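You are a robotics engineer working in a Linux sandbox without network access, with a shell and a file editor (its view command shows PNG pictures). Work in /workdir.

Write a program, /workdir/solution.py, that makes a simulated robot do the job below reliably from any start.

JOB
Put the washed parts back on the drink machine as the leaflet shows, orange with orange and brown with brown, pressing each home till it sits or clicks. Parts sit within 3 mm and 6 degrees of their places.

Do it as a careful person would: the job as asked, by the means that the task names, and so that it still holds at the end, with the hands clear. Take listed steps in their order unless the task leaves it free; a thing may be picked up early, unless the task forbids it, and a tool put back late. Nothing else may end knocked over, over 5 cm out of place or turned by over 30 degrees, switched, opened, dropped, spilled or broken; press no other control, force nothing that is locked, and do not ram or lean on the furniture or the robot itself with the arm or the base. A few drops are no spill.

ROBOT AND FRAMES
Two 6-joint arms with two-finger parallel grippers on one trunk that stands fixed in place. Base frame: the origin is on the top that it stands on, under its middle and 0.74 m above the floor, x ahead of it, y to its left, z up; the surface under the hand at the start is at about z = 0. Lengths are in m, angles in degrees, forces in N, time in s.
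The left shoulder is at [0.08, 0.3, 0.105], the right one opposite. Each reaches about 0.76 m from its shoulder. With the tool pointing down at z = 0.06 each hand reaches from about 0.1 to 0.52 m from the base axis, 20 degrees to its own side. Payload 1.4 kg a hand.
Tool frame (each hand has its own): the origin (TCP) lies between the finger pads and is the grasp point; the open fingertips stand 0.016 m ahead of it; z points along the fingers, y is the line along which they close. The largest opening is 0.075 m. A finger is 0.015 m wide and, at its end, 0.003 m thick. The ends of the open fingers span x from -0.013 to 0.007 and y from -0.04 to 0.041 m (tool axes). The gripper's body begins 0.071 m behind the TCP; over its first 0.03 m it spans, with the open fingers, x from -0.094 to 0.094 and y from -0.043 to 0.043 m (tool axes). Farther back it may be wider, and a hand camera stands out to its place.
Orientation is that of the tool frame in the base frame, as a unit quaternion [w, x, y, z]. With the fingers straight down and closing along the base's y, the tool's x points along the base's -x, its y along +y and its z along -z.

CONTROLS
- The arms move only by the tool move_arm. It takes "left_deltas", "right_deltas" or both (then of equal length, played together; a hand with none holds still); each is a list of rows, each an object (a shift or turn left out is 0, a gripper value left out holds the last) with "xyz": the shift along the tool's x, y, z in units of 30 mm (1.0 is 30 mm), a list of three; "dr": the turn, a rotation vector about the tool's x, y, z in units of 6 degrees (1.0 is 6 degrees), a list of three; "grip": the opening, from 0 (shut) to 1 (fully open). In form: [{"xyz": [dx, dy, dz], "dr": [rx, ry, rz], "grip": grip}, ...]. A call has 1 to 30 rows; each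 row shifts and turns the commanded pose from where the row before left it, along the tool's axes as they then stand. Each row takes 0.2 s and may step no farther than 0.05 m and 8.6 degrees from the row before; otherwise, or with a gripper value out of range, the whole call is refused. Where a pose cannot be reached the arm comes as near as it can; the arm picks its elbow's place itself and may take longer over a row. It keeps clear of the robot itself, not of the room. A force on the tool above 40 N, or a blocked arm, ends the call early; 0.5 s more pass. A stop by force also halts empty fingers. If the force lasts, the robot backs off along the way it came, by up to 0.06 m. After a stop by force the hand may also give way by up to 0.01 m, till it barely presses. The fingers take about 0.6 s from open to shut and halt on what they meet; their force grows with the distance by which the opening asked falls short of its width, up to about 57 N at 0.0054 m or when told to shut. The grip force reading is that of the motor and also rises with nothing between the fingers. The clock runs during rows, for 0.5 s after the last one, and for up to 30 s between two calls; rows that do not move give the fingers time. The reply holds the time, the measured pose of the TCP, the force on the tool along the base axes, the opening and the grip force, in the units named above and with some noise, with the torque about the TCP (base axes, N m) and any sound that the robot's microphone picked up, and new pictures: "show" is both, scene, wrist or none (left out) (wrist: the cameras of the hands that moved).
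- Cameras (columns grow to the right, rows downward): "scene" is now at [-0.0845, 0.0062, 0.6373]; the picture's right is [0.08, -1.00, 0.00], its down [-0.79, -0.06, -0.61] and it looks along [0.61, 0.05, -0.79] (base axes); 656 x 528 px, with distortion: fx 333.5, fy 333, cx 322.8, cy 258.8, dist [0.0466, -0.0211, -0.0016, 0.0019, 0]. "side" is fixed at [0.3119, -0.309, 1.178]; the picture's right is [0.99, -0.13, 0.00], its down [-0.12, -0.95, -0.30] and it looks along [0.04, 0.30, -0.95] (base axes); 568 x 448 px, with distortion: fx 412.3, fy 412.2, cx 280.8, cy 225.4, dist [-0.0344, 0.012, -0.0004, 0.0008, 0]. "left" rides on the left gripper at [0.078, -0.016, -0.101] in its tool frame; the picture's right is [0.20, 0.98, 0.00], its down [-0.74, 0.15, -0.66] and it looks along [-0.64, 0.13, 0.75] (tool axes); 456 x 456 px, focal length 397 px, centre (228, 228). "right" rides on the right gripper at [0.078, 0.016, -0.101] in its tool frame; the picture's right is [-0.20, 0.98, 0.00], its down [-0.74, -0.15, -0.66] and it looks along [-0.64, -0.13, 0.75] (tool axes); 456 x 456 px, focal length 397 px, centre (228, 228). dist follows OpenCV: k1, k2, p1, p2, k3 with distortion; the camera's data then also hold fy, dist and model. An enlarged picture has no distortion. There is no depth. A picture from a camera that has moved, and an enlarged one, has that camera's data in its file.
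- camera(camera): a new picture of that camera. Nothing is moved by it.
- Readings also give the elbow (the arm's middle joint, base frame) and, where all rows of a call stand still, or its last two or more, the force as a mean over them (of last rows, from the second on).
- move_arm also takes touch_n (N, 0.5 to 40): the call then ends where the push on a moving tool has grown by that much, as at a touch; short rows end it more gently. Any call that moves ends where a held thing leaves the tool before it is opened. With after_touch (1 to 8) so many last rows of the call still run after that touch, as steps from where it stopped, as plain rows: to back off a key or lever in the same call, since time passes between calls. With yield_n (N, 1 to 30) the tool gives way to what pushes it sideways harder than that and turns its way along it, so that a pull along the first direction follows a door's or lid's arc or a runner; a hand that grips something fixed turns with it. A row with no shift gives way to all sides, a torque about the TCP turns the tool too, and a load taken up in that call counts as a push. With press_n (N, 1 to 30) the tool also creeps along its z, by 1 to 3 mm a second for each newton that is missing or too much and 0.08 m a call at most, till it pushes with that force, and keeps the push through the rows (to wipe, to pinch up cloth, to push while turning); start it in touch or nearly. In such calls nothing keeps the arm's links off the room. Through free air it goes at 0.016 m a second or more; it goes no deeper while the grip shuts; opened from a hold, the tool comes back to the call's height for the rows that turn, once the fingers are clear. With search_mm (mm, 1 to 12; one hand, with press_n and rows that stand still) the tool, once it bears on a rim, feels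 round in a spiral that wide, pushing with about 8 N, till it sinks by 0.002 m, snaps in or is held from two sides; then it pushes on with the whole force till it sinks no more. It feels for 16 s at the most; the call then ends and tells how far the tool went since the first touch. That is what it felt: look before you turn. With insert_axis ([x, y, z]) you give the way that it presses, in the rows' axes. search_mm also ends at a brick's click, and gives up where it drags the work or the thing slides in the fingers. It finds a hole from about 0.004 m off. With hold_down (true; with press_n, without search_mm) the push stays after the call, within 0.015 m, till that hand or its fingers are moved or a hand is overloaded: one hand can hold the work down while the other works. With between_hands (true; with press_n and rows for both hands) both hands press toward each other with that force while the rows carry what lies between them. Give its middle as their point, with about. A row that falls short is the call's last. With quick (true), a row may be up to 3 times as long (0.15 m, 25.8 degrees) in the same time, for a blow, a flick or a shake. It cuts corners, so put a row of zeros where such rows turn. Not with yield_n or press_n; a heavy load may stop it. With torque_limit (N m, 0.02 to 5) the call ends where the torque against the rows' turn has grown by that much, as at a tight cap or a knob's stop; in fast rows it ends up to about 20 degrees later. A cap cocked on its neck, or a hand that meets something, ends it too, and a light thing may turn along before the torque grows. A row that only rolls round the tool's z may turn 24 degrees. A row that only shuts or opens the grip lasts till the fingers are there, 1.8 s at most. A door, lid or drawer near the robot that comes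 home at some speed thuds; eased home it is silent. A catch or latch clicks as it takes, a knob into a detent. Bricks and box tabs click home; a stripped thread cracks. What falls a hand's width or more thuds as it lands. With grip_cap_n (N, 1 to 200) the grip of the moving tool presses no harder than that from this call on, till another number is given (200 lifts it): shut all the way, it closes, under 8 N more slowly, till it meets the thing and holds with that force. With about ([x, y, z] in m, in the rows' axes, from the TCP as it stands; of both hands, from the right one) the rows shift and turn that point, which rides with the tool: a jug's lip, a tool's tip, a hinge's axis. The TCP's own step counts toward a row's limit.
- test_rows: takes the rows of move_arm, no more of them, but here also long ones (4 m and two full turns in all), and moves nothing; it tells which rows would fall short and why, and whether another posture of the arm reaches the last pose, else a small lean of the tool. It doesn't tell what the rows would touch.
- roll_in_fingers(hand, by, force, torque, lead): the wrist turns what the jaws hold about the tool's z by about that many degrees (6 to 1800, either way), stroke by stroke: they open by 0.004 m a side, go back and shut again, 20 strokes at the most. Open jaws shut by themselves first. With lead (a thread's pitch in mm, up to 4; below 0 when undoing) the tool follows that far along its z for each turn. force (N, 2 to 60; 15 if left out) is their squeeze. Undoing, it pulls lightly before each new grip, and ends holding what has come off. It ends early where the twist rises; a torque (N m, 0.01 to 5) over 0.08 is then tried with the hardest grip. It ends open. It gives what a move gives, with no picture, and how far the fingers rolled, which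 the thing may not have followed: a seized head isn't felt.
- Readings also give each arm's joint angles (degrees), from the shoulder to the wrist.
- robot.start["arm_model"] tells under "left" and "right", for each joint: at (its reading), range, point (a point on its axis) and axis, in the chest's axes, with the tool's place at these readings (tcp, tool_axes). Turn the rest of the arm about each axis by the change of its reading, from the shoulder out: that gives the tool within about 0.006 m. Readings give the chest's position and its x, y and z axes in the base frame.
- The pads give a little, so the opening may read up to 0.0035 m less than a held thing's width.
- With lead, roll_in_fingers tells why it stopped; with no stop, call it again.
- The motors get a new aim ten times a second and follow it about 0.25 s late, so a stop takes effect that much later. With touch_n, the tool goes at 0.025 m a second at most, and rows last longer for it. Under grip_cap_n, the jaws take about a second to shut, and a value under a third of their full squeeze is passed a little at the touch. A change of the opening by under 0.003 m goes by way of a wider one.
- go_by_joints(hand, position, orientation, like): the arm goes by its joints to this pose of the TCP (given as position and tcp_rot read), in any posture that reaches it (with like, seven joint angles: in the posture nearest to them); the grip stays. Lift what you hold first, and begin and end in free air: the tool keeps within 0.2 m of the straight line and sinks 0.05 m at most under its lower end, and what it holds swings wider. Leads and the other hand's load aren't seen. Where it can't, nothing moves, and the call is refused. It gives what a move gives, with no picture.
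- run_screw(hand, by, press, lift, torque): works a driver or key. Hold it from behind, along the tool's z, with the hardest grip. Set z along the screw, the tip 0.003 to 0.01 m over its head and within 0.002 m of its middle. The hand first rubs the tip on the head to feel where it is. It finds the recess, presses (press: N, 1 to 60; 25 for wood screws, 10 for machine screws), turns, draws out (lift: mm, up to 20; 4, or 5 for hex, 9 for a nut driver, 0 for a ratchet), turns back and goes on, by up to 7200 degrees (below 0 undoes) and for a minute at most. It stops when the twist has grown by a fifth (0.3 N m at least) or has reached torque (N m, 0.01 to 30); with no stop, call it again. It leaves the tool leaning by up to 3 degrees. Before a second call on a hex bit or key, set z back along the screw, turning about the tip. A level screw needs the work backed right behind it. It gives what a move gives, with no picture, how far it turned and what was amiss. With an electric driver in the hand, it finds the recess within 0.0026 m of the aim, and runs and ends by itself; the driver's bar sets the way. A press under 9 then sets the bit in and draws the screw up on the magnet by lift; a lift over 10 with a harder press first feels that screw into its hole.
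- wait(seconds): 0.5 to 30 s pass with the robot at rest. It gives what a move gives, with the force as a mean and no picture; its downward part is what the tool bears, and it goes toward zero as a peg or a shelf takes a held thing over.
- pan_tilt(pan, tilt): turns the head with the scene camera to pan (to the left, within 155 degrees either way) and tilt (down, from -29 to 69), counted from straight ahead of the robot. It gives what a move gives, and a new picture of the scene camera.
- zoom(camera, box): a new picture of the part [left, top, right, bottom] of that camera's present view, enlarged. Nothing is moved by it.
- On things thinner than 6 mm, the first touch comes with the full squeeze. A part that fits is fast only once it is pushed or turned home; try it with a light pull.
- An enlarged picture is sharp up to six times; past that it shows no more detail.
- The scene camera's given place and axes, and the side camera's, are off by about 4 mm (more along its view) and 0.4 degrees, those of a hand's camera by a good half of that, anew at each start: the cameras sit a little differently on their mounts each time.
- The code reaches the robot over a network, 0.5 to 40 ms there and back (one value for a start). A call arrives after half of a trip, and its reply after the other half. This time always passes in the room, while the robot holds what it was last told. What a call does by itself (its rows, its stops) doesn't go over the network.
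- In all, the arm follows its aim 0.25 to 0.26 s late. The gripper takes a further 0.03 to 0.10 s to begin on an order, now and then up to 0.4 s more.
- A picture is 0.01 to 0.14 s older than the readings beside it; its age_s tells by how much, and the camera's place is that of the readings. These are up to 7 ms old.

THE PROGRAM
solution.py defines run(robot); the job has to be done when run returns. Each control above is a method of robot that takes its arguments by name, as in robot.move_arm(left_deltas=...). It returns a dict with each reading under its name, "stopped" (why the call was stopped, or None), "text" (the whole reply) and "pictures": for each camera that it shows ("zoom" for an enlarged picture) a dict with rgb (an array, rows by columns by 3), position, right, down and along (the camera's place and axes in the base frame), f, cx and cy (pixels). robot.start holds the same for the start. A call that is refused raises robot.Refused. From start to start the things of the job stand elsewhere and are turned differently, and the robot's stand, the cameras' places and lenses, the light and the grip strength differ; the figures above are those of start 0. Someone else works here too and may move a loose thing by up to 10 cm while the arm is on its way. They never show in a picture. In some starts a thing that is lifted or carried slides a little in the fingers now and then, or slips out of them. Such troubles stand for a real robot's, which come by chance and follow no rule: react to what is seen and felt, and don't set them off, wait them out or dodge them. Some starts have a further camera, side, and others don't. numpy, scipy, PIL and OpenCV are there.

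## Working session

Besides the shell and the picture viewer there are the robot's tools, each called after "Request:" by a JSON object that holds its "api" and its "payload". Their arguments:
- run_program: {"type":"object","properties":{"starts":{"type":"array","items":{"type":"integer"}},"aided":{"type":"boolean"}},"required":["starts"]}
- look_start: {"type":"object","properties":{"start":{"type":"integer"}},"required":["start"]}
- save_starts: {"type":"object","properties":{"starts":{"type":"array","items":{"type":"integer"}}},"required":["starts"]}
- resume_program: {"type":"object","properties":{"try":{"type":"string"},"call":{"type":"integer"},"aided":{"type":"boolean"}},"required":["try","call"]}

Start 0 reads:
time: 0.0
left_position: [0.3981, 0.2928, 0.1084]
left_tcp_rot: [-0.005, -0.002, 1.0, -0.008]
left_force: [-0.1, 0.2, -0.4]
left_ft_torque: [-0.01, 0.0, 0.06]
left_width: 0.075
left_finger_force: 0.2
left_joint angles: [0.7, 25.2, 0.0, 77.5, 77.9, 89.1, 0.9]
left_elbow: [0.1909, 0.2961, 0.3426]
right_position: [0.3991, -0.2933, 0.1217]
right_tcp_rot: [-0.008, 0.003, 1.0, 0.007]
right_force: [-0.4, 0.0, 0.5]
right_ft_torque: [0.0, 0.0, -0.02]
right_width: 0.075
right_finger_force: 0.0
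right_joint angles: [0.6, 25.9, 0.0, 73.6, 81.4, 89.2, 0.9]
right_elbow: [0.1935, -0.2993, 0.3429]
chest position: [-0.0001, -0.0, 0.1048]
chest axes: [[1.0, 0.0, 0.0], [0.0, 1.0, 0.0], [0.0, 0.0, 1.0]]
head pan, tilt: [4.7, 52.2]
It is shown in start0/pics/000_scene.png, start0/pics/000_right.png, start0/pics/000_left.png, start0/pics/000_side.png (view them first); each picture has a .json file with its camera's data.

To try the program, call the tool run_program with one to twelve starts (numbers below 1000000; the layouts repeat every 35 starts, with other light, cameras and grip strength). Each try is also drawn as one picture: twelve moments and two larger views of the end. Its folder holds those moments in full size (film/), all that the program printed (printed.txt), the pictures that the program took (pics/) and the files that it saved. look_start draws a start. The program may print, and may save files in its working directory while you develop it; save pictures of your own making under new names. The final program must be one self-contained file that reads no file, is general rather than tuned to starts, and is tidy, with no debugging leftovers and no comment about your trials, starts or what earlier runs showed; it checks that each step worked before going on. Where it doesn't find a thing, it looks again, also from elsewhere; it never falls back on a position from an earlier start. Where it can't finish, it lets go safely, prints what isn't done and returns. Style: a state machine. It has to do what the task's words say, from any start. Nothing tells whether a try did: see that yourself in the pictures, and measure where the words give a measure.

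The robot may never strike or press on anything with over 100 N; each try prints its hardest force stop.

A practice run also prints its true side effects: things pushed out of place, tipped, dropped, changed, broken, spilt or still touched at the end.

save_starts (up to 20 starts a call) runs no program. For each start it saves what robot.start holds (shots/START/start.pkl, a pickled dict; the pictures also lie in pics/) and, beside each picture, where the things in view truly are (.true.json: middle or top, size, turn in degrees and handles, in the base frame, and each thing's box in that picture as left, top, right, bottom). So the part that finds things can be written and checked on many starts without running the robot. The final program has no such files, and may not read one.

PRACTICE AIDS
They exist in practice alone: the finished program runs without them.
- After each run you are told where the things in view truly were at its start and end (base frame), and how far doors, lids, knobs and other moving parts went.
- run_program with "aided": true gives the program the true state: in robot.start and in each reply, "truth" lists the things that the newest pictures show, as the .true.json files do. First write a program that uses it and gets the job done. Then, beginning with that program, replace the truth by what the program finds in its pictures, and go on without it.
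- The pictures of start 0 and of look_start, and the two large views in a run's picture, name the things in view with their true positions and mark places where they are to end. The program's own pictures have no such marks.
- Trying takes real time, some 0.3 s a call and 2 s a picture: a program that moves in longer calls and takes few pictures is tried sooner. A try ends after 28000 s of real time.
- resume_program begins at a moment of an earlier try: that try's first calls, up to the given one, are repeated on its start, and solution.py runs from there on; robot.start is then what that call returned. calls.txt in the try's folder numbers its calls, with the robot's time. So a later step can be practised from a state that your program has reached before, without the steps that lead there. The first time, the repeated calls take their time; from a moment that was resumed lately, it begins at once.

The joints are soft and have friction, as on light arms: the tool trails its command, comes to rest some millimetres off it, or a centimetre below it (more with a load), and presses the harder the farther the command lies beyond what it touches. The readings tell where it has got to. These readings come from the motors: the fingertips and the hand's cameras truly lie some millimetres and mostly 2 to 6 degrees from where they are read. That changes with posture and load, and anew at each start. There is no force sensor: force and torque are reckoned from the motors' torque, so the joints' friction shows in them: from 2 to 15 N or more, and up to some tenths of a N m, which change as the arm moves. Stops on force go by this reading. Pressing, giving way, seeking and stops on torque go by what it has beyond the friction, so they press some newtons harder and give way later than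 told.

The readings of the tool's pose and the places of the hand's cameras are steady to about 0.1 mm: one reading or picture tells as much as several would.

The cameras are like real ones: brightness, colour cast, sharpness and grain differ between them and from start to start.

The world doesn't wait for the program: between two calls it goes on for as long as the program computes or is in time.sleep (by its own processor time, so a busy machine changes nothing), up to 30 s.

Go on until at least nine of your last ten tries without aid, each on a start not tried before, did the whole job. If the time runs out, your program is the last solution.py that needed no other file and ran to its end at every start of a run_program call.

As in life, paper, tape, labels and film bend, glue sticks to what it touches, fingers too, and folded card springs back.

```bash
cd /workdir; ls -laR . | head -50; cat start0/pics/*.json; nproc; free -g; python3 -V; pip list 2>/dev/null
```

```text
.:
total 16
drwxr-xr-x  4 agent agent 4096 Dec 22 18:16 .
drwxr-xr-x 22 root  root  4096 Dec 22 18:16 ..
drwxr-xr-x  2 agent agent 4096 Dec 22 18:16 pics
drwxr-xr-x  3 agent agent 4096 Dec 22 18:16 start0

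./pics:
total 8
drwxr-xr-x 2 agent agent 4096 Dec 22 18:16 .
drwxr-xr-x 4 agent agent 4096 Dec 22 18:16 ..

./start0:
total 12
drwxr-xr-x 3 agent agent 4096 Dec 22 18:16 .
drwxr-xr-x 4 agent agent 4096 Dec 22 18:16 ..
drwxr-xr-x 2 agent agent 4096 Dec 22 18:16 pics

./start0/pics:
total 1324
drwxr-xr-x 2 agent agent   4096 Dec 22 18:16 .
drwxr-xr-x 3 agent agent   4096 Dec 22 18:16 ..
-rw-r--r-- 1 agent agent    198 Jan  1  1970 000_left.json
-rw-r--r-- 1 agent agent 242528 Jan  1  1970 000_left.png
-rw-r--r-- 1 agent agent    196 Jan  1  1970 000_right.json
-rw-r--r-- 1 agent agent 239712 Jan  1  1970 000_right.png
-rw-r--r-- 1 agent agent    278 Jan  1  1970 000_scene.json
-rw-r--r-- 1 agent agent 471927 Jan  1  1970 000_scene.png
-rw-r--r-- 1 agent agent    275 Jan  1  1970 000_side.json
-rw-r--r-- 1 agent agent 367923 Jan  1  1970 000_side.png
{"position": [0.3209, 0.2781, 0.2105], "right": [-0.2055, 0.9786, -0.0138], "down": [0.7447, 0.1655, 0.6466], "along": [0.635, 0.1226, -0.7627], "f": 396.8, "cx": 228.0, "cy": 228.0, "age_s": 0.093}{"position": [0.323, -0.2784, 0.2232], "right": [0.2082, 0.978, 0.011], "down": [0.747, -0.1662, 0.6436], "along": [0.6314, -0.1259, -0.7652], "f": 396.8, "cx": 228.0, "cy": 228.0, "age_s": 0.064}{"position": [-0.0845, 0.0062, 0.6373], "right": [0.0817, -0.9967, 0.0], "down": [-0.7871, -0.0645, -0.6135], "along": [0.6114, 0.0501, -0.7897], "f": 333.5, "cx": 322.8, "cy": 258.8, "fy": 333.0, "dist": [0.0466, -0.0211, -0.0016, 0.0019, 0], "model": "radial", "age_s": 0.071}{"position": [0.3119, -0.309, 1.178], "right": [0.9917, -0.1284, 0.0], "down": [-0.1225, -0.9463, -0.2991], "along": [0.0384, 0.2966, -0.9542], "f": 412.3, "cx": 280.8, "cy": 225.4, "fy": 412.2, "dist": [-0.0344, 0.012, -0.0004, 0.0008, 0], "model": "radial", "age_s":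 0.096}2
               total        used        free      shared  buff/cache   available
Mem:               3           0           3           0           0           3
Swap:              0           0           0
Python 3.13.15
```

View /workdir/start0/pics/000_scene.png

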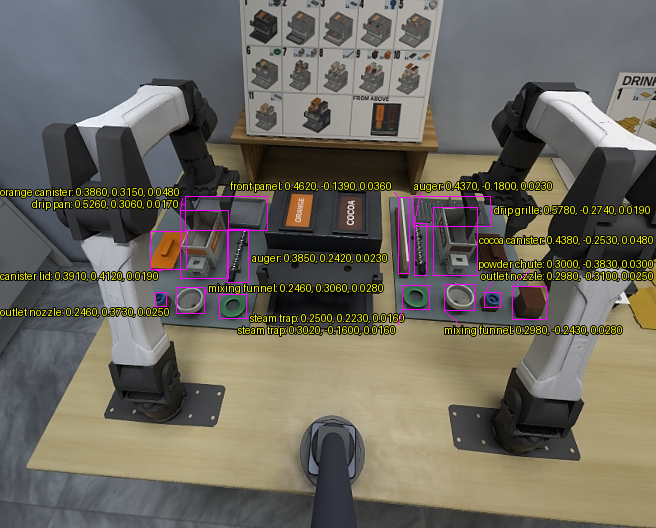

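View /workdir/start0/pics/000_right.png

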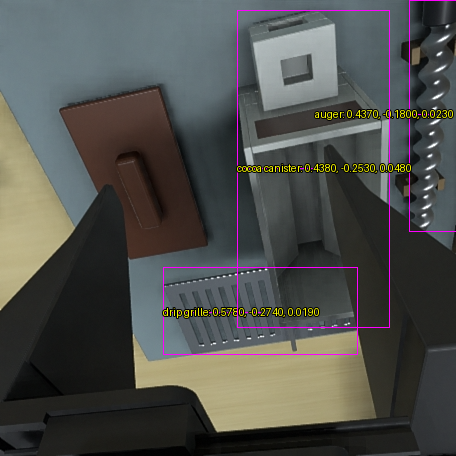

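View /workdir/start0/pics/000_left.png

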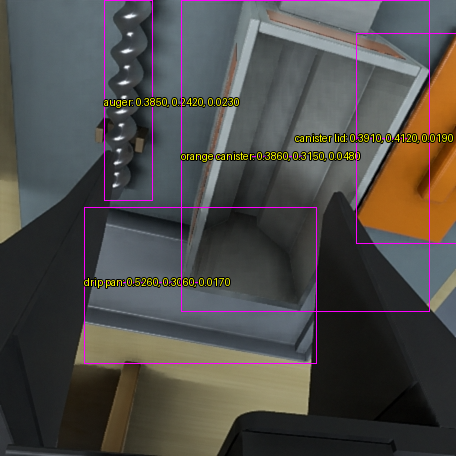

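View /workdir/start0/pics/000_side.png

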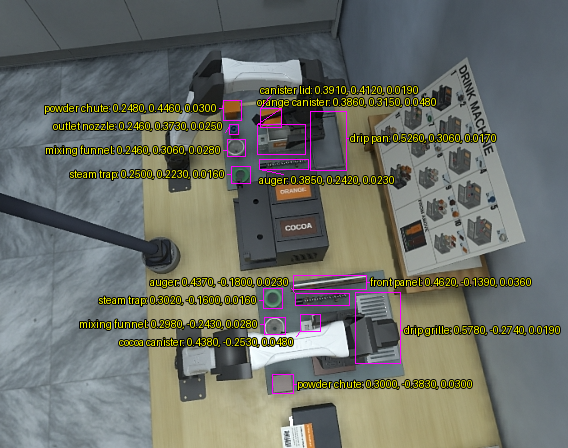

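```bash
cd /workdir; cat > solution.py <<'EOF'
import numpy as np, pickle
from PIL import Image
def run(robot):
    print(robot.start.keys())
    print(robot.start['text'])
    print(robot.start.get('arm_model'))
    print(robot.start.get('truth'))
    r = robot.pan_tilt(pan=0, tilt=25)
    print(r['text'])
    r = robot.camera(camera='scene')
    r = robot.pan_tilt(pan=2, tilt=52)
    for i, box in enumerate([[230,0,450,150],[130,170,280,330],[250,170,400,330],[390,170,560,330]]):
        r = robot.zoom(camera='scene', box=box)
        print(r['text'])
        print({k:(v if k!='rgb' else v.shape) for k,v in r['pictures']['zoom'].items()})
EOF
```

```text
(no output)
```

Request:
{"api": "run_program", "payload": {"starts": [0], "aided": true}}

```text
start 0: the program ran to its end; ended at 3 s after 7 calls; force stops 0; side effects: none; picture: runs/001_start0/film.png
truly, at the start (base frame, m): mixing funnel middle [0.246, 0.306, 0.028], turned -90.0 degrees; steam trap middle [0.25, 0.223, 0.016], turned -90.0 degrees; auger middle [0.385, 0.242, 0.023], turned -90.0 degrees; mixing funnel middle [0.298, -0.243, 0.028], turned -90.0 degrees; steam trap middle [0.302, -0.16, 0.016], turned -90.0 degrees; auger middle [0.437, -0.18, 0.023], turned -90.0 degrees; drip pan middle [0.526, 0.306, 0.017], turned -90.0 degrees; drip grille middle [0.578, -0.274, 0.019], turned -90.0 degrees; front panel middle [0.462, -0.139, 0.036], turned 0.0 degrees; outlet nozzle middle [0.246, 0.373, 0.025], turned -90.0 degrees; orange canister middle [0.386, 0.315, 0.048], turned -90.0 degrees; powder chute middle [0.248, 0.446, 0.03], turned -90.0 degrees; canister lid middle [0.391, 0.412, 0.019], turned -90.0 degrees; outlet nozzle middle [0.298, -0.31, 0.025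], turned -90.0 degrees; cocoa canister middle [0.438, -0.253, 0.048], turned -90.0 degrees; powder chute middle [0.3, -0.383, 0.03], turned -90.0 degrees
truly, at the end (base frame, m): mixing funnel middle [0.246, 0.306, 0.028], turned -90.0 degrees; steam trap middle [0.25, 0.223, 0.016], turned -90.0 degrees; auger middle [0.385, 0.242, 0.023], turned -90.0 degrees; mixing funnel middle [0.298, -0.243, 0.028], turned -90.0 degrees; steam trap middle [0.302, -0.16, 0.016], turned -90.0 degrees; auger middle [0.437, -0.18, 0.023], turned -90.0 degrees; drip pan middle [0.526, 0.306, 0.017], turned -90.0 degrees; drip grille middle [0.578, -0.274, 0.019], turned -90.0 degrees; front panel middle [0.462, -0.139, 0.036], turned 0.0 degrees; outlet nozzle middle [0.246, 0.373, 0.025], turned -90.0 degrees; orange canister middle [0.386, 0.315, 0.048], turned -90.0 degrees; powder chute middle [0.248, 0.446, 0.03], turned -90.0 degrees; canister lid middle [0.391, 0.412, 0.019], turned -90.0 degrees; outlet nozzle middle [0.298, -0.31, 0.025], turned -90.0 degrees; cocoa canister middle [0.438, -0.253, 0.048], turned -90.0 degrees; powder chute middle [0.3, -0.383, 0.03], turned -90.0 degrees
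 'centre': [0.391, 0.412, 0.019], 'size': [0.058, 0.112, 0.021], 'yaw': -90.0, 'tilt': 0, 'foot_top_z': [0.008, 0.029]}, {'name': 'outlet nozzle', 'centre': [0.298, -0.31, 0.025], 'size': [0.027, 0.026, 0.032], 'yaw': -90.0, 'tilt': 0, 'foot_top_z': [0.009, 0.041]}, {'name': 'cocoa canister', 'centre': [0.438, -0.253, 0.048], 'size': [0.056, 0.14, 0.08], 'yaw': -90.0, 'tilt': 0, 'foot_top_z': [0.008, 0.088]}, {'name': 'powder chute', 'centre': [0.3, -0.383, 0.03], 'size': [0.041, 0.05, 0.043], 'yaw': -90.0, 'tilt': 0, 'foot_top_z': [0.008, 0.051]}]
time: 1.4
left_position: [0.3982, 0.2925, 0.1083]
left_tcp_rot: [-0.005, -0.002, 1.0, -0.008]
left_force: [0.4, 0.2, -0.4]
left_ft_torque: [0.02, 0.01, 0.01]
left_width: 0.075
left_finger_force: 0.1
left_joint angles: [0.7, 25.2, 0.0, 77.5, 77.9, 89.1, 0.9]
left_elbow: [0.1909, 0.2961, 0.3426]
right_position: [0.3992, -0.293, 0.1217]
right_tcp_rot: [-0.008, 0.002, 1.0, 0.007]
right_force: [-0.1, 0.4, 0.1]
right_ft_torque: [0.02, -0.02, -0.02]
right_width: 0.075
right_finger_force: 0.0
right_joint angles: [0.6, 25.9, 0.0, 73.6, 81.4, 89.2, 0.9]
right_elbow: [0.1973, -0.2951, 0.3433]
chest position: [-0.0001, -0.0, 0.1048]
chest axes: [[1.0, 0.0, 0.0], [0.0, 1.0, 0.0], [0.0, 0.0, 1.0]]
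head pan, tilt: [0.1, 25.1]
3.01 times; it has an f, cx and cy of its own
{'position': array([-0.0842,  0.0027,  0.6374]), 'right': array([ 0.0351, -0.9994,  0.    ]), 'down': array([-0.7879, -0.0277, -0.6151]), 'along': array([ 0.6148,  0.0216, -0.7884]), 'f': 1004.9, 'cx': 277.8, 'cy': 803.7, 'age_s': 0.067, 'rgb': (527, 656, 3)}
3.30 times; it has an f, cx and cy of its own
{'position': array([-0.0842,  0.0027,  0.6374]), 'right': array([ 0.0351, -0.9994,  0.    ]), 'down': array([-0.788 , -0.0277, -0.6151]), 'along': array([ 0.6147,  0.0216, -0.7884]), 'f': 1101.1, 'cx': 713.6, 'cy': 292.0, 'age_s': 0.094, 'rgb': (527, 656, 3)}
3.30 times; it has an f, cx and cy of its own
{'position': array([-0.0842,  0.0027,  0.6374]), 'right': array([ 0.0351, -0.9994,  0.    ]), 'down': array([-0.788 , -0.0277, -0.6151]), 'along': array([ 0.6147,  0.0216, -0.7884]), 'f': 1100.6, 'cx': 320.9, 'cy': 292.2, 'age_s': 0.087, 'rgb': (527, 656, 3)}
3.31 times; it has an f, cx and cy of its own
{'position': array([-0.0842,  0.0027,  0.6374]), 'right': array([ 0.0351, -0.9994,  0.    ]), 'down': array([-0.788 , -0.0277, -0.6151]), 'along': array([ 0.6147,  0.0216, -0.7885]), 'f': 1103.4, 'cx': -166.5, 'cy': 292.1, 'age_s': 0.07, 'rgb': (527, 656, 3)}
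```

Request:
{"api": "save_starts", "payload": {"starts": [0,1,2,3,4,5,6,7,8,9,10,11,12,13,14,15,16,17,18,19]}}

```text
shots/0: start.pkl, pics/000_scene.true.json, pics/000_right.true.json, pics/000_left.true.json, pics/000_side.true.json
shots/1: start.pkl, pics/000_scene.true.json, pics/000_right.true.json, pics/000_left.true.json, pics/000_side.true.json
shots/2: start.pkl, pics/000_scene.true.json, pics/000_right.true.json, pics/000_left.true.json, pics/000_side.true.json
shots/3: start.pkl, pics/000_scene.true.json, pics/000_right.true.json, pics/000_left.true.json, pics/000_side.true.json
shots/4: start.pkl, pics/000_scene.true.json, pics/000_right.true.json, pics/000_left.true.json, pics/000_side.true.json
shots/5: start.pkl, pics/000_scene.true.json, pics/000_right.true.json, pics/000_left.true.json, pics/000_side.true.json
shots/6: start.pkl, pics/000_scene.true.json, pics/000_right.true.json, pics/000_left.true.json, pics/000_side.true.json
shots/7: start.pkl, pics/000_scene.true.json, pics/000_right.true.json, pics/000_left.true.json, pics/000_side.true.json
shots/8: start.pkl, pics/000_scene.true.json, pics/000_right.true.json, pics/000_left.true.json, pics/000_side.true.json
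shots/9: start.pkl, pics/000_scene.true.json, pics/000_right.true.json, pics/000_left.true.json, pics/000_side.true.json
shots/10: start.pkl, pics/000_scene.true.json, pics/000_right.true.json, pics/000_left.true.json, pics/000_side.true.json
shots/11: start.pkl, pics/000_scene.true.json, pics/000_right.true.json, pics/000_left.true.json, pics/000_side.true.json
shots/12: start.pkl, pics/000_scene.true.json, pics/000_right.true.json, pics/000_left.true.json, pics/000_side.true.json
shots/13: start.pkl, pics/000_scene.true.json, pics/000_right.true.json, pics/000_left.true.json, pics/000_side.true.json
shots/14: start.pkl, pics/000_scene.true.json, pics/000_right.true.json, pics/000_left.true.json, pics/000_side.true.json
shots/15: start.pkl, pics/000_scene.true.json, pics/000_right.true.json, pics/000_left.true.json, pics/000_side.true.json
shots/16: start.pkl, pics/000_scene.true.json, pics/000_right.true.json, pics/000_left.true.json, pics/000_side.true.json
shots/17: start.pkl, pics/000_scene.true.json, pics/000_right.true.json, pics/000_left.true.json, pics/000_side.true.json
shots/18: start.pkl, pics/000_scene.true.json, pics/000_right.true.json, pics/000_left.true.json, pics/000_side.true.json
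shots/19: start.pkl, pics/000_scene.true.json, pics/000_right.true.json, pics/000_left.true.json, pics/000_side.true.json
```

```bash
cd /workdir; ls -R runs/001_start0; cat runs/001_start0/calls.txt; head -c 9000 runs/001_start0/printed.txt; cat shots/0/pics/000_scene.true.json
```

```text
runs/001_start0:
calls.txt
film
film.png
pics
printed.txt
solution.py

runs/001_start0/film:
00_0s.png
01_0s.png
02_1s.png
03_1s.png
04_1s.png
05_1s.png
06_1s.png
07_3s.png
08_3s.png
09_3s.png
10_3s.png
11_3s.png

runs/001_start0/pics:
000_left.json
000_left.png
000_right.json
000_right.png
000_scene.json
000_scene.png
000_side.json
000_side.png
001_scene.json
001_scene.png
002_scene.json
002_scene.png
003_scene.json
003_scene.png
004_zoom.json
004_zoom.png
005_zoom.json
005_zoom.png
006_zoom.json
006_zoom.png
007_zoom.json
007_zoom.png
1 1.4 s pan_tilt
2 1.4 s camera
3 2.8 s pan_tilt
4 2.9 s zoom
5 2.9 s zoom
6 3.0 s zoom
7 3.0 s zoom
dict_keys(['stopped', 'text', 'time', 'left_position', 'left_tcp_rot', 'left_force', 'left_ft_torque', 'left_width', 'left_finger_force', 'left_joint angles', 'left_elbow', 'right_position', 'right_tcp_rot', 'right_force', 'right_ft_torque', 'right_width', 'right_finger_force', 'right_joint angles', 'right_elbow', 'chest position', 'chest axes', 'head pan, tilt', 'truth', 'pictures', 'arm_model'])
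time: 0.0
left_position: [0.3981, 0.2928, 0.1084]
left_tcp_rot: [-0.005, -0.002, 1.0, -0.008]
left_force: [-0.1, 0.2, -0.4]
left_ft_torque: [-0.01, 0.0, 0.06]
left_width: 0.075
left_finger_force: 0.2
left_joint angles: [0.7, 25.2, 0.0, 77.5, 77.9, 89.1, 0.9]
left_elbow: [0.1909, 0.2961, 0.3426]
right_position: [0.3991, -0.2933, 0.1217]
right_tcp_rot: [-0.008, 0.003, 1.0, 0.007]
right_force: [-0.4, 0.0, 0.5]
right_ft_torque: [0.0, 0.0, -0.02]
right_width: 0.075
right_finger_force: 0.0
right_joint angles: [0.6, 25.9, 0.0, 73.6, 81.4, 89.2, 0.9]
right_elbow: [0.1935, -0.2993, 0.3429]
chest position: [-0.0001, -0.0, 0.1048]
chest axes: [[1.0, 0.0, 0.0], [0.0, 1.0, 0.0], [0.0, 0.0, 1.0]]
head pan, tilt: [4.7, 52.2]
{'left': {'at': [0.67, 25.22, 0.0, 77.52, 77.88, 89.08, 0.87], 'range': [[-148.0, 173.0], [-88.0, 118.0], [0.0, 0.0], [2.0, 175.0], [-88.0, 88.0], [2.0, 178.0], [-118.0, 118.0]], 'point': [[0.06, 0.3, -0.0409], [0.08, 0.2997, 0.0], [0.08, 0.2997, 0.0], [0.1925, 0.2984, 0.2389], [0.4447, 0.2955, 0.2433], [0.4834, 0.295, 0.1689], [0.4435, 0.2949, 0.1341]], 'axis': [[0.0, 0.0, -1.0], [0.0117, 0.9999, 0.0], [0.0, 0.0, 0.0], [0.0117, 0.9999, 0.0], [0.0117, 0.9999, 0.0], [0.9999, -0.0117, -0.0109], [0.011, 0.0159, 0.9998]], 'slides': [False, False, False, False, False, False, False], 'tcp': [0.398, 0.2927, 0.0036], 'tool_axes': [[-0.9999, -0.0035, 0.0111], [-0.0037, 0.9999, -0.0158], [-0.011, -0.0159, -0.9998]]}, 'right': {'at': [0.59, 25.93, 0.0, 73.56, 81.4, 89.17, 0.85], 'range': [[-148.0, 173.0], [-88.0, 118.0], [0.0, 0.0], [2.0, 175.0], [-88.0, 88.0], [2.0, 178.0], [-118.0, 118.0]], 'point': [[0.06, -0.3, -0.0409], [0.08, -0.2998, 0.0], [0.08, -0.2998, 0.0], [0.1954, -0.2986, 0.2375], [0.4469, -0.296, 0.2563], [0.4853, -0.2956, 0.1817], [0.4452, -0.2955, 0.147]], 'axis':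 [[0.0, 0.0, 1.0], [-0.0104, 0.9999, 0.0], [0.0, 0.0, 0.0], [-0.0104, 0.9999, 0.0], [-0.0104, 0.9999, 0.0], [-0.9998, -0.0104, 0.0154], [-0.0156, 0.0143, -0.9998]], 'slides': [False, False, False, False, False, False, False], 'tcp': [0.3992, -0.2934, 0.0167], 'tool_axes': [[-0.9999, 0.0045, 0.0157], [0.0047, 0.9999, 0.0142], [-0.0156, 0.0143, -0.9998]]}}
[{'name': 'mixing funnel', 'centre': [0.246, 0.306, 0.028], 'size': [0.054, 0.054, 0.037], 'yaw': -90.0, 'tilt': 0, 'foot_top_z': [0.009, 0.046]}, {'name': 'steam trap', 'centre': [0.25, 0.223, 0.016], 'size': [0.054, 0.054, 0.015], 'yaw': -90.0, 'tilt': 0, 'foot_top_z': [0.008, 0.023]}, {'name': 'auger', 'centre': [0.385, 0.242, 0.023], 'size': [0.016, 0.151, 0.016], 'yaw': -90.0, 'tilt': 0, 'foot_top_z': [0.015, 0.03]}, {'name': 'mixing funnel', 'centre': [0.298, -0.243, 0.028], 'size': [0.054, 0.054, 0.037], 'yaw': -90.0, 'tilt': 0, 'foot_top_z': [0.009, 0.046]}, {'name': 'steam trap', 'centre': [0.302, -0.16, 0.016], 'size': [0.054, 0.054, 0.015], 'yaw': -90.0, 'tilt': 0, 'foot_top_z': [0.008, 0.023]}, {'name': 'auger', 'centre': [0.437, -0.18, 0.023], 'size': [0.016, 0.151, 0.016], 'yaw': -90.0, 'tilt': 0, 'foot_top_z': [0.015, 0.03]}, {'name': 'drip pan', 'centre': [0.526, 0.306, 0.017], 'size': [0.19, 0.095, 0.018], 'yaw': -90.0, 'tilt': 0, 'foot_top_z': [0.008, 0.026]}, {'name': 'drip grille', 'centre': [0.578, -0.274, 0.019], 'size': [0.182, 0.087, 0.021], 'yaw': -90.0, 'tilt': 0, 'foot_top_z': [0.008, 0.029]}, {'name': 'front panel', 'centre': [0.462, -0.139, 0.036], 'size': [0.2, 0.005, 0.055], 'yaw': 0.0, 'tilt': 0, 'foot_top_z': [0.008, 0.063]}, {'name': 'outlet nozzle', 'centre': [0.246, 0.373, 0.025], 'size': [0.027, 0.026, 0.032], 'yaw': -90.0, 'tilt': 0, 'foot_top_z': [0.009, 0.041]}, {'name': 'orange canister',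 'centre': [0.386, 0.315, 0.048], 'size': [0.056, 0.14, 0.08], 'yaw': -90.0, 'tilt': 0, 'foot_top_z': [0.008, 0.088]}, {'name': 'powder chute', 'centre': [0.248, 0.446, 0.03], 'size': [0.041, 0.05, 0.043], 'yaw': -90.0, 'tilt': 0, 'foot_top_z': [0.008, 0.051]}, {'name': 'canister lid', 'centre': [0.391, 0.412, 0.019], 'size': [0.058, 0.112, 0.021], 'yaw': -90.0, 'tilt': 0, 'foot_top_z': [0.008, 0.029]}, {'name': 'outlet nozzle', 'centre': [0.298, -0.31, 0.025], 'size': [0.027, 0.026, 0.032], 'yaw': -90.0, 'tilt': 0, 'foot_top_z': [0.009, 0.041]}, {'name': 'cocoa canister', 'centre': [0.438, -0.253, 0.048], 'size': [0.056, 0.14, 0.08], 'yaw': -90.0, 'tilt': 0, 'foot_top_z': [0.008, 0.088]}, {'name': 'powder chute', 'centre': [0.3, -0.383, 0.03], 'size': [0.041, 0.05, 0.043], 'yaw': -90.0, 'tilt': 0, 'foot_top_z': [0.008, 0.051]}]
time: 1.4
left_position: [0.3982, 0.2925, 0.1083]
left_tcp_rot: [-0.005, -0.002, 1.0, -0.008]
left_force: [0.4, 0.2, -0.4]
left_ft_torque: [0.02, 0.01, 0.01]
left_width: 0.075
left_finger_force: 0.1
left_joint angles: [0.7, 25.2, 0.0, 77.5, 77.9, 89.1, 0.9]
left_elbow: [0.1909, 0.2961, 0.3426]
right_position: [0.3992, -0.293, 0.1217]
right_tcp_rot: [-0.008, 0.002, 1.0, 0.007]
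right_force: [-0.1, 0.4, 0.1]
right_ft_torque: [0.02, -0.02, -0.02]
right_width: 0.075
right_finger_force: 0.0
right_joint angles: [0.6, 25.9, 0.0, 73.6, 81.4, 89.2, 0.9]
right_elbow: [0.1973, -0.2951, 0.3433]
chest position: [-0.0001, -0.0, 0.1048]
chest axes: [[1.0, 0.0, 0.0], [0.0, 1.0, 0.0], [0.0, 0.0, 1.0]]
head pan, tilt: [0.1, 25.1]
3.01 times; it has an f, cx and cy of its own
{'position': array([-0.0842,  0.0027,  0.6374]), 'right': array([ 0.0351, -0.9994,  0.    ]), 'down': array([-0.7879, -0.0277, -0.6151]), 'along': array([ 0.6148,  0.0216, -0.7884]), 'f': 1004.9, 'cx': 277.8, 'cy': 803.7, 'age_s': 0.067, 'rgb': (527, 656, 3)}
3.30 times; it has an f, cx and cy of its own
{'position': array([-0.0842,  0.0027,  0.6374]), 'right': array([ 0.0351, -0.9994,  0.    ]), 'down': array([-0.788 , -0.0277, -0.6151]), 'along': array([ 0.6147,  0.0216, -0.7884]), 'f': 1101.1, 'cx': 713.6, 'cy': 292.0, 'age_s': 0.094, 'rgb': (527, 656, 3)}
3.30 times; it has an f, cx and cy of its own
{'position': array([-0.0842,  0.0027,  0.6374]), 'right': array([ 0.0351, -0.9994,  0.    ]), 'down': array([-0.788 , -0.0277, -0.6151]), 'along': array([ 0.6147,  0.0216, -0.7884]), 'f': 1100.6, 'cx': 320.9, 'cy': 292.2, 'age_s': 0.087, 'rgb': (527, 656, 3)}
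3.31 times; it has an f, cx and cy of its own
{'position': array([-0.0842,  0.0027,  0.6374]), 'right': array([ 0.0351, -0.9994,  0.    ]), 'down': array([-0.788 , -0.0277, -0.6151]), 'along': array([ 0.6147,  0.0216, -0.7885]), 'f': 1103.4, 'cx': -166.5, 'cy': 292.1, 'age_s': 0.07, 'rgb': (527, 656, 3)}
{"time_s": 0.0, "things": [{"name": "mixing funnel", "centre": [0.246, 0.306, 0.028], "size": [0.054, 0.054, 0.037], "yaw": -90.0, "tilt": 0, "foot_top_z": [0.009, 0.046], "box": [176, 287, 204, 313]}, {"name": "steam trap", "centre": [0.25, 0.223, 0.016], "size": [0.054, 0.054, 0.015], "yaw": -90.0, "tilt": 0, "foot_top_z": [0.008, 0.023], "box": [219, 294, 246, 318]}, {"name": "auger", "centre": [0.385, 0.242, 0.023], "size": [0.016, 0.151, 0.016], "yaw": -90.0, "tilt": 0, "foot_top_z": [0.015, 0.03], "box": [227, 229, 248, 282]}, {"name": "mixing funnel", "centre": [0.298, -0.243, 0.028], "size": [0.054, 0.054, 0.037], "yaw": -90.0, "tilt": 0, "foot_top_z": [0.009, 0.046], "box": [444, 284, 474, 310]}, {"name": "steam trap", "centre": [0.302, -0.16, 0.016], "size": [0.054, 0.054, 0.015], "yaw": -90.0, "tilt": 0, "foot_top_z": [0.008, 0.023], "box": [402, 285, 429, 309]}, {"name": "auger", "centre": [0.437, -0.18, 0.023], "size": [0.016, 0.151, 0.016], "yaw": -90.0, "tilt": 0, "foot_top_z": [0.015, 0.03], "box": [414, 223, 426, 275]}, {"name": "drip pan", "centre": [0.526, 0.306, 0.017], "size": [0.19, 0.095, 0.018], "yaw": -90.0, "tilt": 0, "foot_top_z": [0.008, 0.026], "box": [185, 196, 267, 230]}, {"name": "drip grille", "centre": [0.578, -0.274, 0.019], "size": [0.182, 0.087, 0.021], "yaw": -90.0, "tilt": 0, "foot_top_z": [0.008, 0.029], "box": [413, 196, 490, 226]}, {"name": "front panel", "centre": [0.462, -0.139, 0.036], "size": [0.2, 0.005, 0.055], "yaw": 0.0,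 "tilt": 0, "foot_top_z": [0.008, 0.063], "box": [398, 197, 409, 273]}, {"name": "outlet nozzle", "centre": [0.246, 0.373, 0.025], "size": [0.027, 0.026, 0.032], "yaw": -90.0, "tilt": 0, "foot_top_z": [0.009, 0.041], "box": [155, 292, 166, 306]}, {"name": "orange canister", "centre": [0.386, 0.315, 0.048], "size": [0.056, 0.14, 0.08], "yaw": -90.0, "tilt": 0, "foot_top_z": [0.008, 0.088], "box": [180, 210, 228, 278]}, {"name": "powder chute", "centre": [0.248, 0.446, 0.03], "size": [0.041, 0.05, 0.043], "yaw": -90.0, "tilt": 0, "foot_top_z": [0.008, 0.051]}, {"name": "canister lid", "centre": [0.391, 0.412, 0.019], "size": [0.058, 0.112, 0.021], "yaw": -90.0, "tilt": 0, "foot_top_z": [0.008, 0.029], "box": [150, 231, 186, 269]}, {"name": "outlet nozzle", "centre": [0.298, -0.31, 0.025], "size": [0.027, 0.026, 0.032], "yaw": -90.0, "tilt": 0, "foot_top_z": [0.009, 0.041], "box": [484, 292, 500, 307]}, {"name": "cocoa canister", "centre": [0.438, -0.253, 0.048], "size": [0.056, 0.14, 0.08], "yaw": -90.0, "tilt": 0, "foot_top_z": [0.008, 0.088], "box": [433, 207, 477, 275]}, {"name": "powder chute", "centre": [0.3, -0.383, 0.03], "size": [0.041, 0.05, 0.043], "yaw": -90.0, "tilt": 0, "foot_top_z": [0.008, 0.051], "box": [512, 286, 546, 319]}]}
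```

View /workdir/runs/001_start0/film.png

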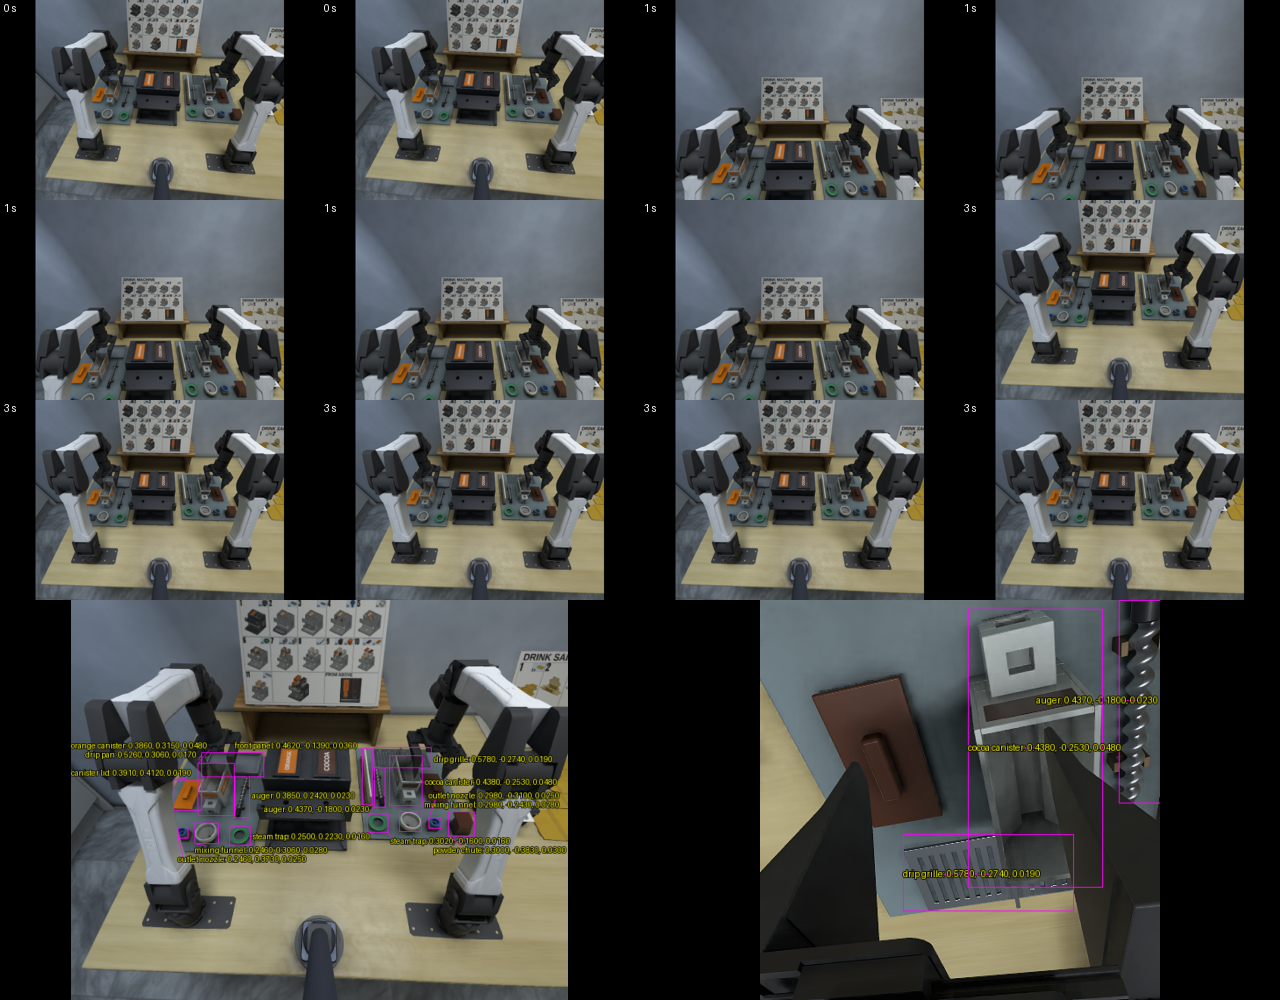

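```bash
cd /workdir; cat > solution.py <<'EOF'
import numpy as np, pickle
from PIL import Image
def run(robot):
    r = robot.pan_tilt(pan=0, tilt=30)
    for y in (130, 190):
        for x in (225, 315):
            r = robot.zoom(camera='scene', box=[x,y,x+110,y+88])
    r = robot.zoom(camera='scene', box=[220,120,440,296])
    r = robot.pan_tilt(pan=0, tilt=52)
    for box in ([255,180,385,290],[255,240,385,340],[140,180,270,330],[390,180,560,330]):
        r = robot.zoom(camera='scene', box=box)
    for box in ([220,160,340,280],[190,80,360,210],[250,260,410,400]):
        r = robot.zoom(camera='side', box=box)
EOF
```

```text
(no output)
```

Request:
{"api": "run_program", "payload": {"starts": [0]}}

```text
start 0: the program ran to its end; ended at 3 s after 14 calls; force stops 0; side effects: none; picture: runs/003_start0/film.png
truly, at the start (base frame, m): mixing funnel middle [0.246, 0.306, 0.028], turned -90.0 degrees; steam trap middle [0.25, 0.223, 0.016], turned -90.0 degrees; auger middle [0.385, 0.242, 0.023], turned -90.0 degrees; mixing funnel middle [0.298, -0.243, 0.028], turned -90.0 degrees; steam trap middle [0.302, -0.16, 0.016], turned -90.0 degrees; auger middle [0.437, -0.18, 0.023], turned -90.0 degrees; drip pan middle [0.526, 0.306, 0.017], turned -90.0 degrees; drip grille middle [0.578, -0.274, 0.019], turned -90.0 degrees; front panel middle [0.462, -0.139, 0.036], turned 0.0 degrees; outlet nozzle middle [0.246, 0.373, 0.025], turned -90.0 degrees; orange canister middle [0.386, 0.315, 0.048], turned -90.0 degrees; powder chute middle [0.248, 0.446, 0.03], turned -90.0 degrees; canister lid middle [0.391, 0.412, 0.019], turned -90.0 degrees; outlet nozzle middle [0.298, -0.31, 0.025], turned -90.0 degrees; cocoa canister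 middle [0.438, -0.253, 0.048], turned -90.0 degrees; powder chute middle [0.3, -0.383, 0.03], turned -90.0 degrees
truly, at the end (base frame, m): mixing funnel middle [0.246, 0.306, 0.028], turned -90.0 degrees; steam trap middle [0.25, 0.223, 0.016], turned -90.0 degrees; auger middle [0.385, 0.242, 0.023], turned -90.0 degrees; mixing funnel middle [0.298, -0.243, 0.028], turned -90.0 degrees; steam trap middle [0.302, -0.16, 0.016], turned -90.0 degrees; auger middle [0.437, -0.18, 0.023], turned -90.0 degrees; drip pan middle [0.526, 0.306, 0.017], turned -90.0 degrees; drip grille middle [0.578, -0.274, 0.019], turned -90.0 degrees; front panel middle [0.462, -0.139, 0.036], turned 0.0 degrees; outlet nozzle middle [0.246, 0.373, 0.025], turned -90.0 degrees; orange canister middle [0.386, 0.315, 0.048], turned -90.0 degrees; powder chute middle [0.248, 0.446, 0.03], turned -90.0 degrees; canister lid middle [0.391, 0.412, 0.019], turned -90.0 degrees; outlet nozzle middle [0.298, -0.31, 0.025], turned -90.0 degrees; cocoa canister middle [0.438, -0.253, 0.048], turned -90.0 degrees; powder chute middle [0.3, -0.383, 0.03], turned -90.0 degrees
```

```bash
cd /workdir; ls runs/003_start0/pics; python3 -c "
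from PIL import Image
ims=[Image.open(f'runs/003_start0/pics/{i:03d}_zoom.png') for i in (2,3,4,5)]
W,H=ims[0].size
m=Image.new('RGB',(2*W,2*H))
for k,i in enumerate(ims): m.paste(i,((k%2)*W,(k//2)*H))
m.save('pics/leaf.png')
"
```

```text
000_left.json
000_left.png
000_right.json
000_right.png
000_scene.json
000_scene.png
000_side.json
000_side.png
001_scene.json
001_scene.png
002_zoom.json
002_zoom.png
003_zoom.json
003_zoom.png
004_zoom.json
004_zoom.png
005_zoom.json
005_zoom.png
006_zoom.json
006_zoom.png
007_scene.json
007_scene.png
008_zoom.json
008_zoom.png
009_zoom.json
009_zoom.png
010_zoom.json
010_zoom.png
011_zoom.json
011_zoom.png
012_zoom.json
012_zoom.png
013_zoom.json
013_zoom.png
014_zoom.json
014_zoom.png
```

View /workdir/pics/leaf.png

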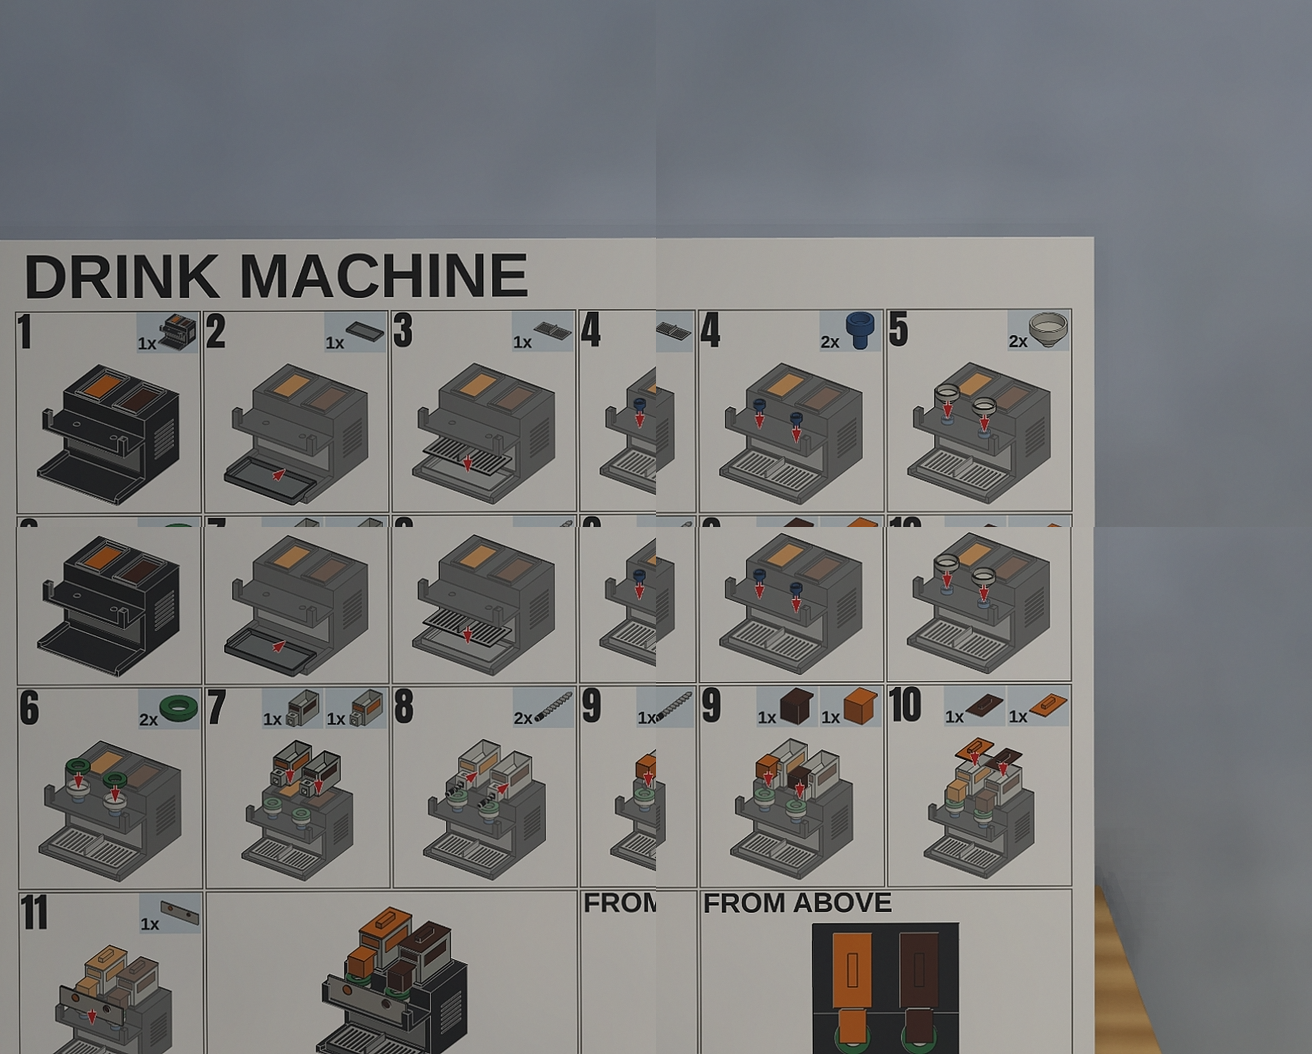

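```bash
cd /workdir; cat > mont.py <<'EOF'
import sys
from PIL import Image, ImageDraw
def mont(paths, out, cols=2, size=None, label=True):
    ims=[Image.open(p).convert('RGB') if isinstance(p,str) else Image.fromarray(p) for p in paths]
    if size: ims=[i.resize((int(i.width*size),int(i.height*size)),Image.LANCZOS) for i in ims]
    W=max(i.width for i in ims);H=max(i.height for i in ims)
    rows=(len(ims)+cols-1)//cols
    m=Image.new('RGB',(cols*W,rows*H))
    for k,i in enumerate(ims):
        m.paste(i,((k%cols)*W,(k//cols)*H))
        if label and isinstance(paths[k],str):
            ImageDraw.Draw(m).text(((k%cols)*W+3,(k//cols)*H+3),'/'.join(paths[k].split('/')[-3:])[-34:],fill=(255,255,0))
    m.save(out)
if __name__=='__main__':
    mont(sys.argv[4:],sys.argv[1],int(sys.argv[2]),float(sys.argv[3]))
EOF
python3 mont.py pics/a.png 2 1 runs/003_start0/pics/0{08,09,10,11}_zoom.png;  python3 mont.py pics/b.png 2 1 runs/003_start0/pics/0{12,13,14,06}_zoom.png
```

```text
(no output)
```

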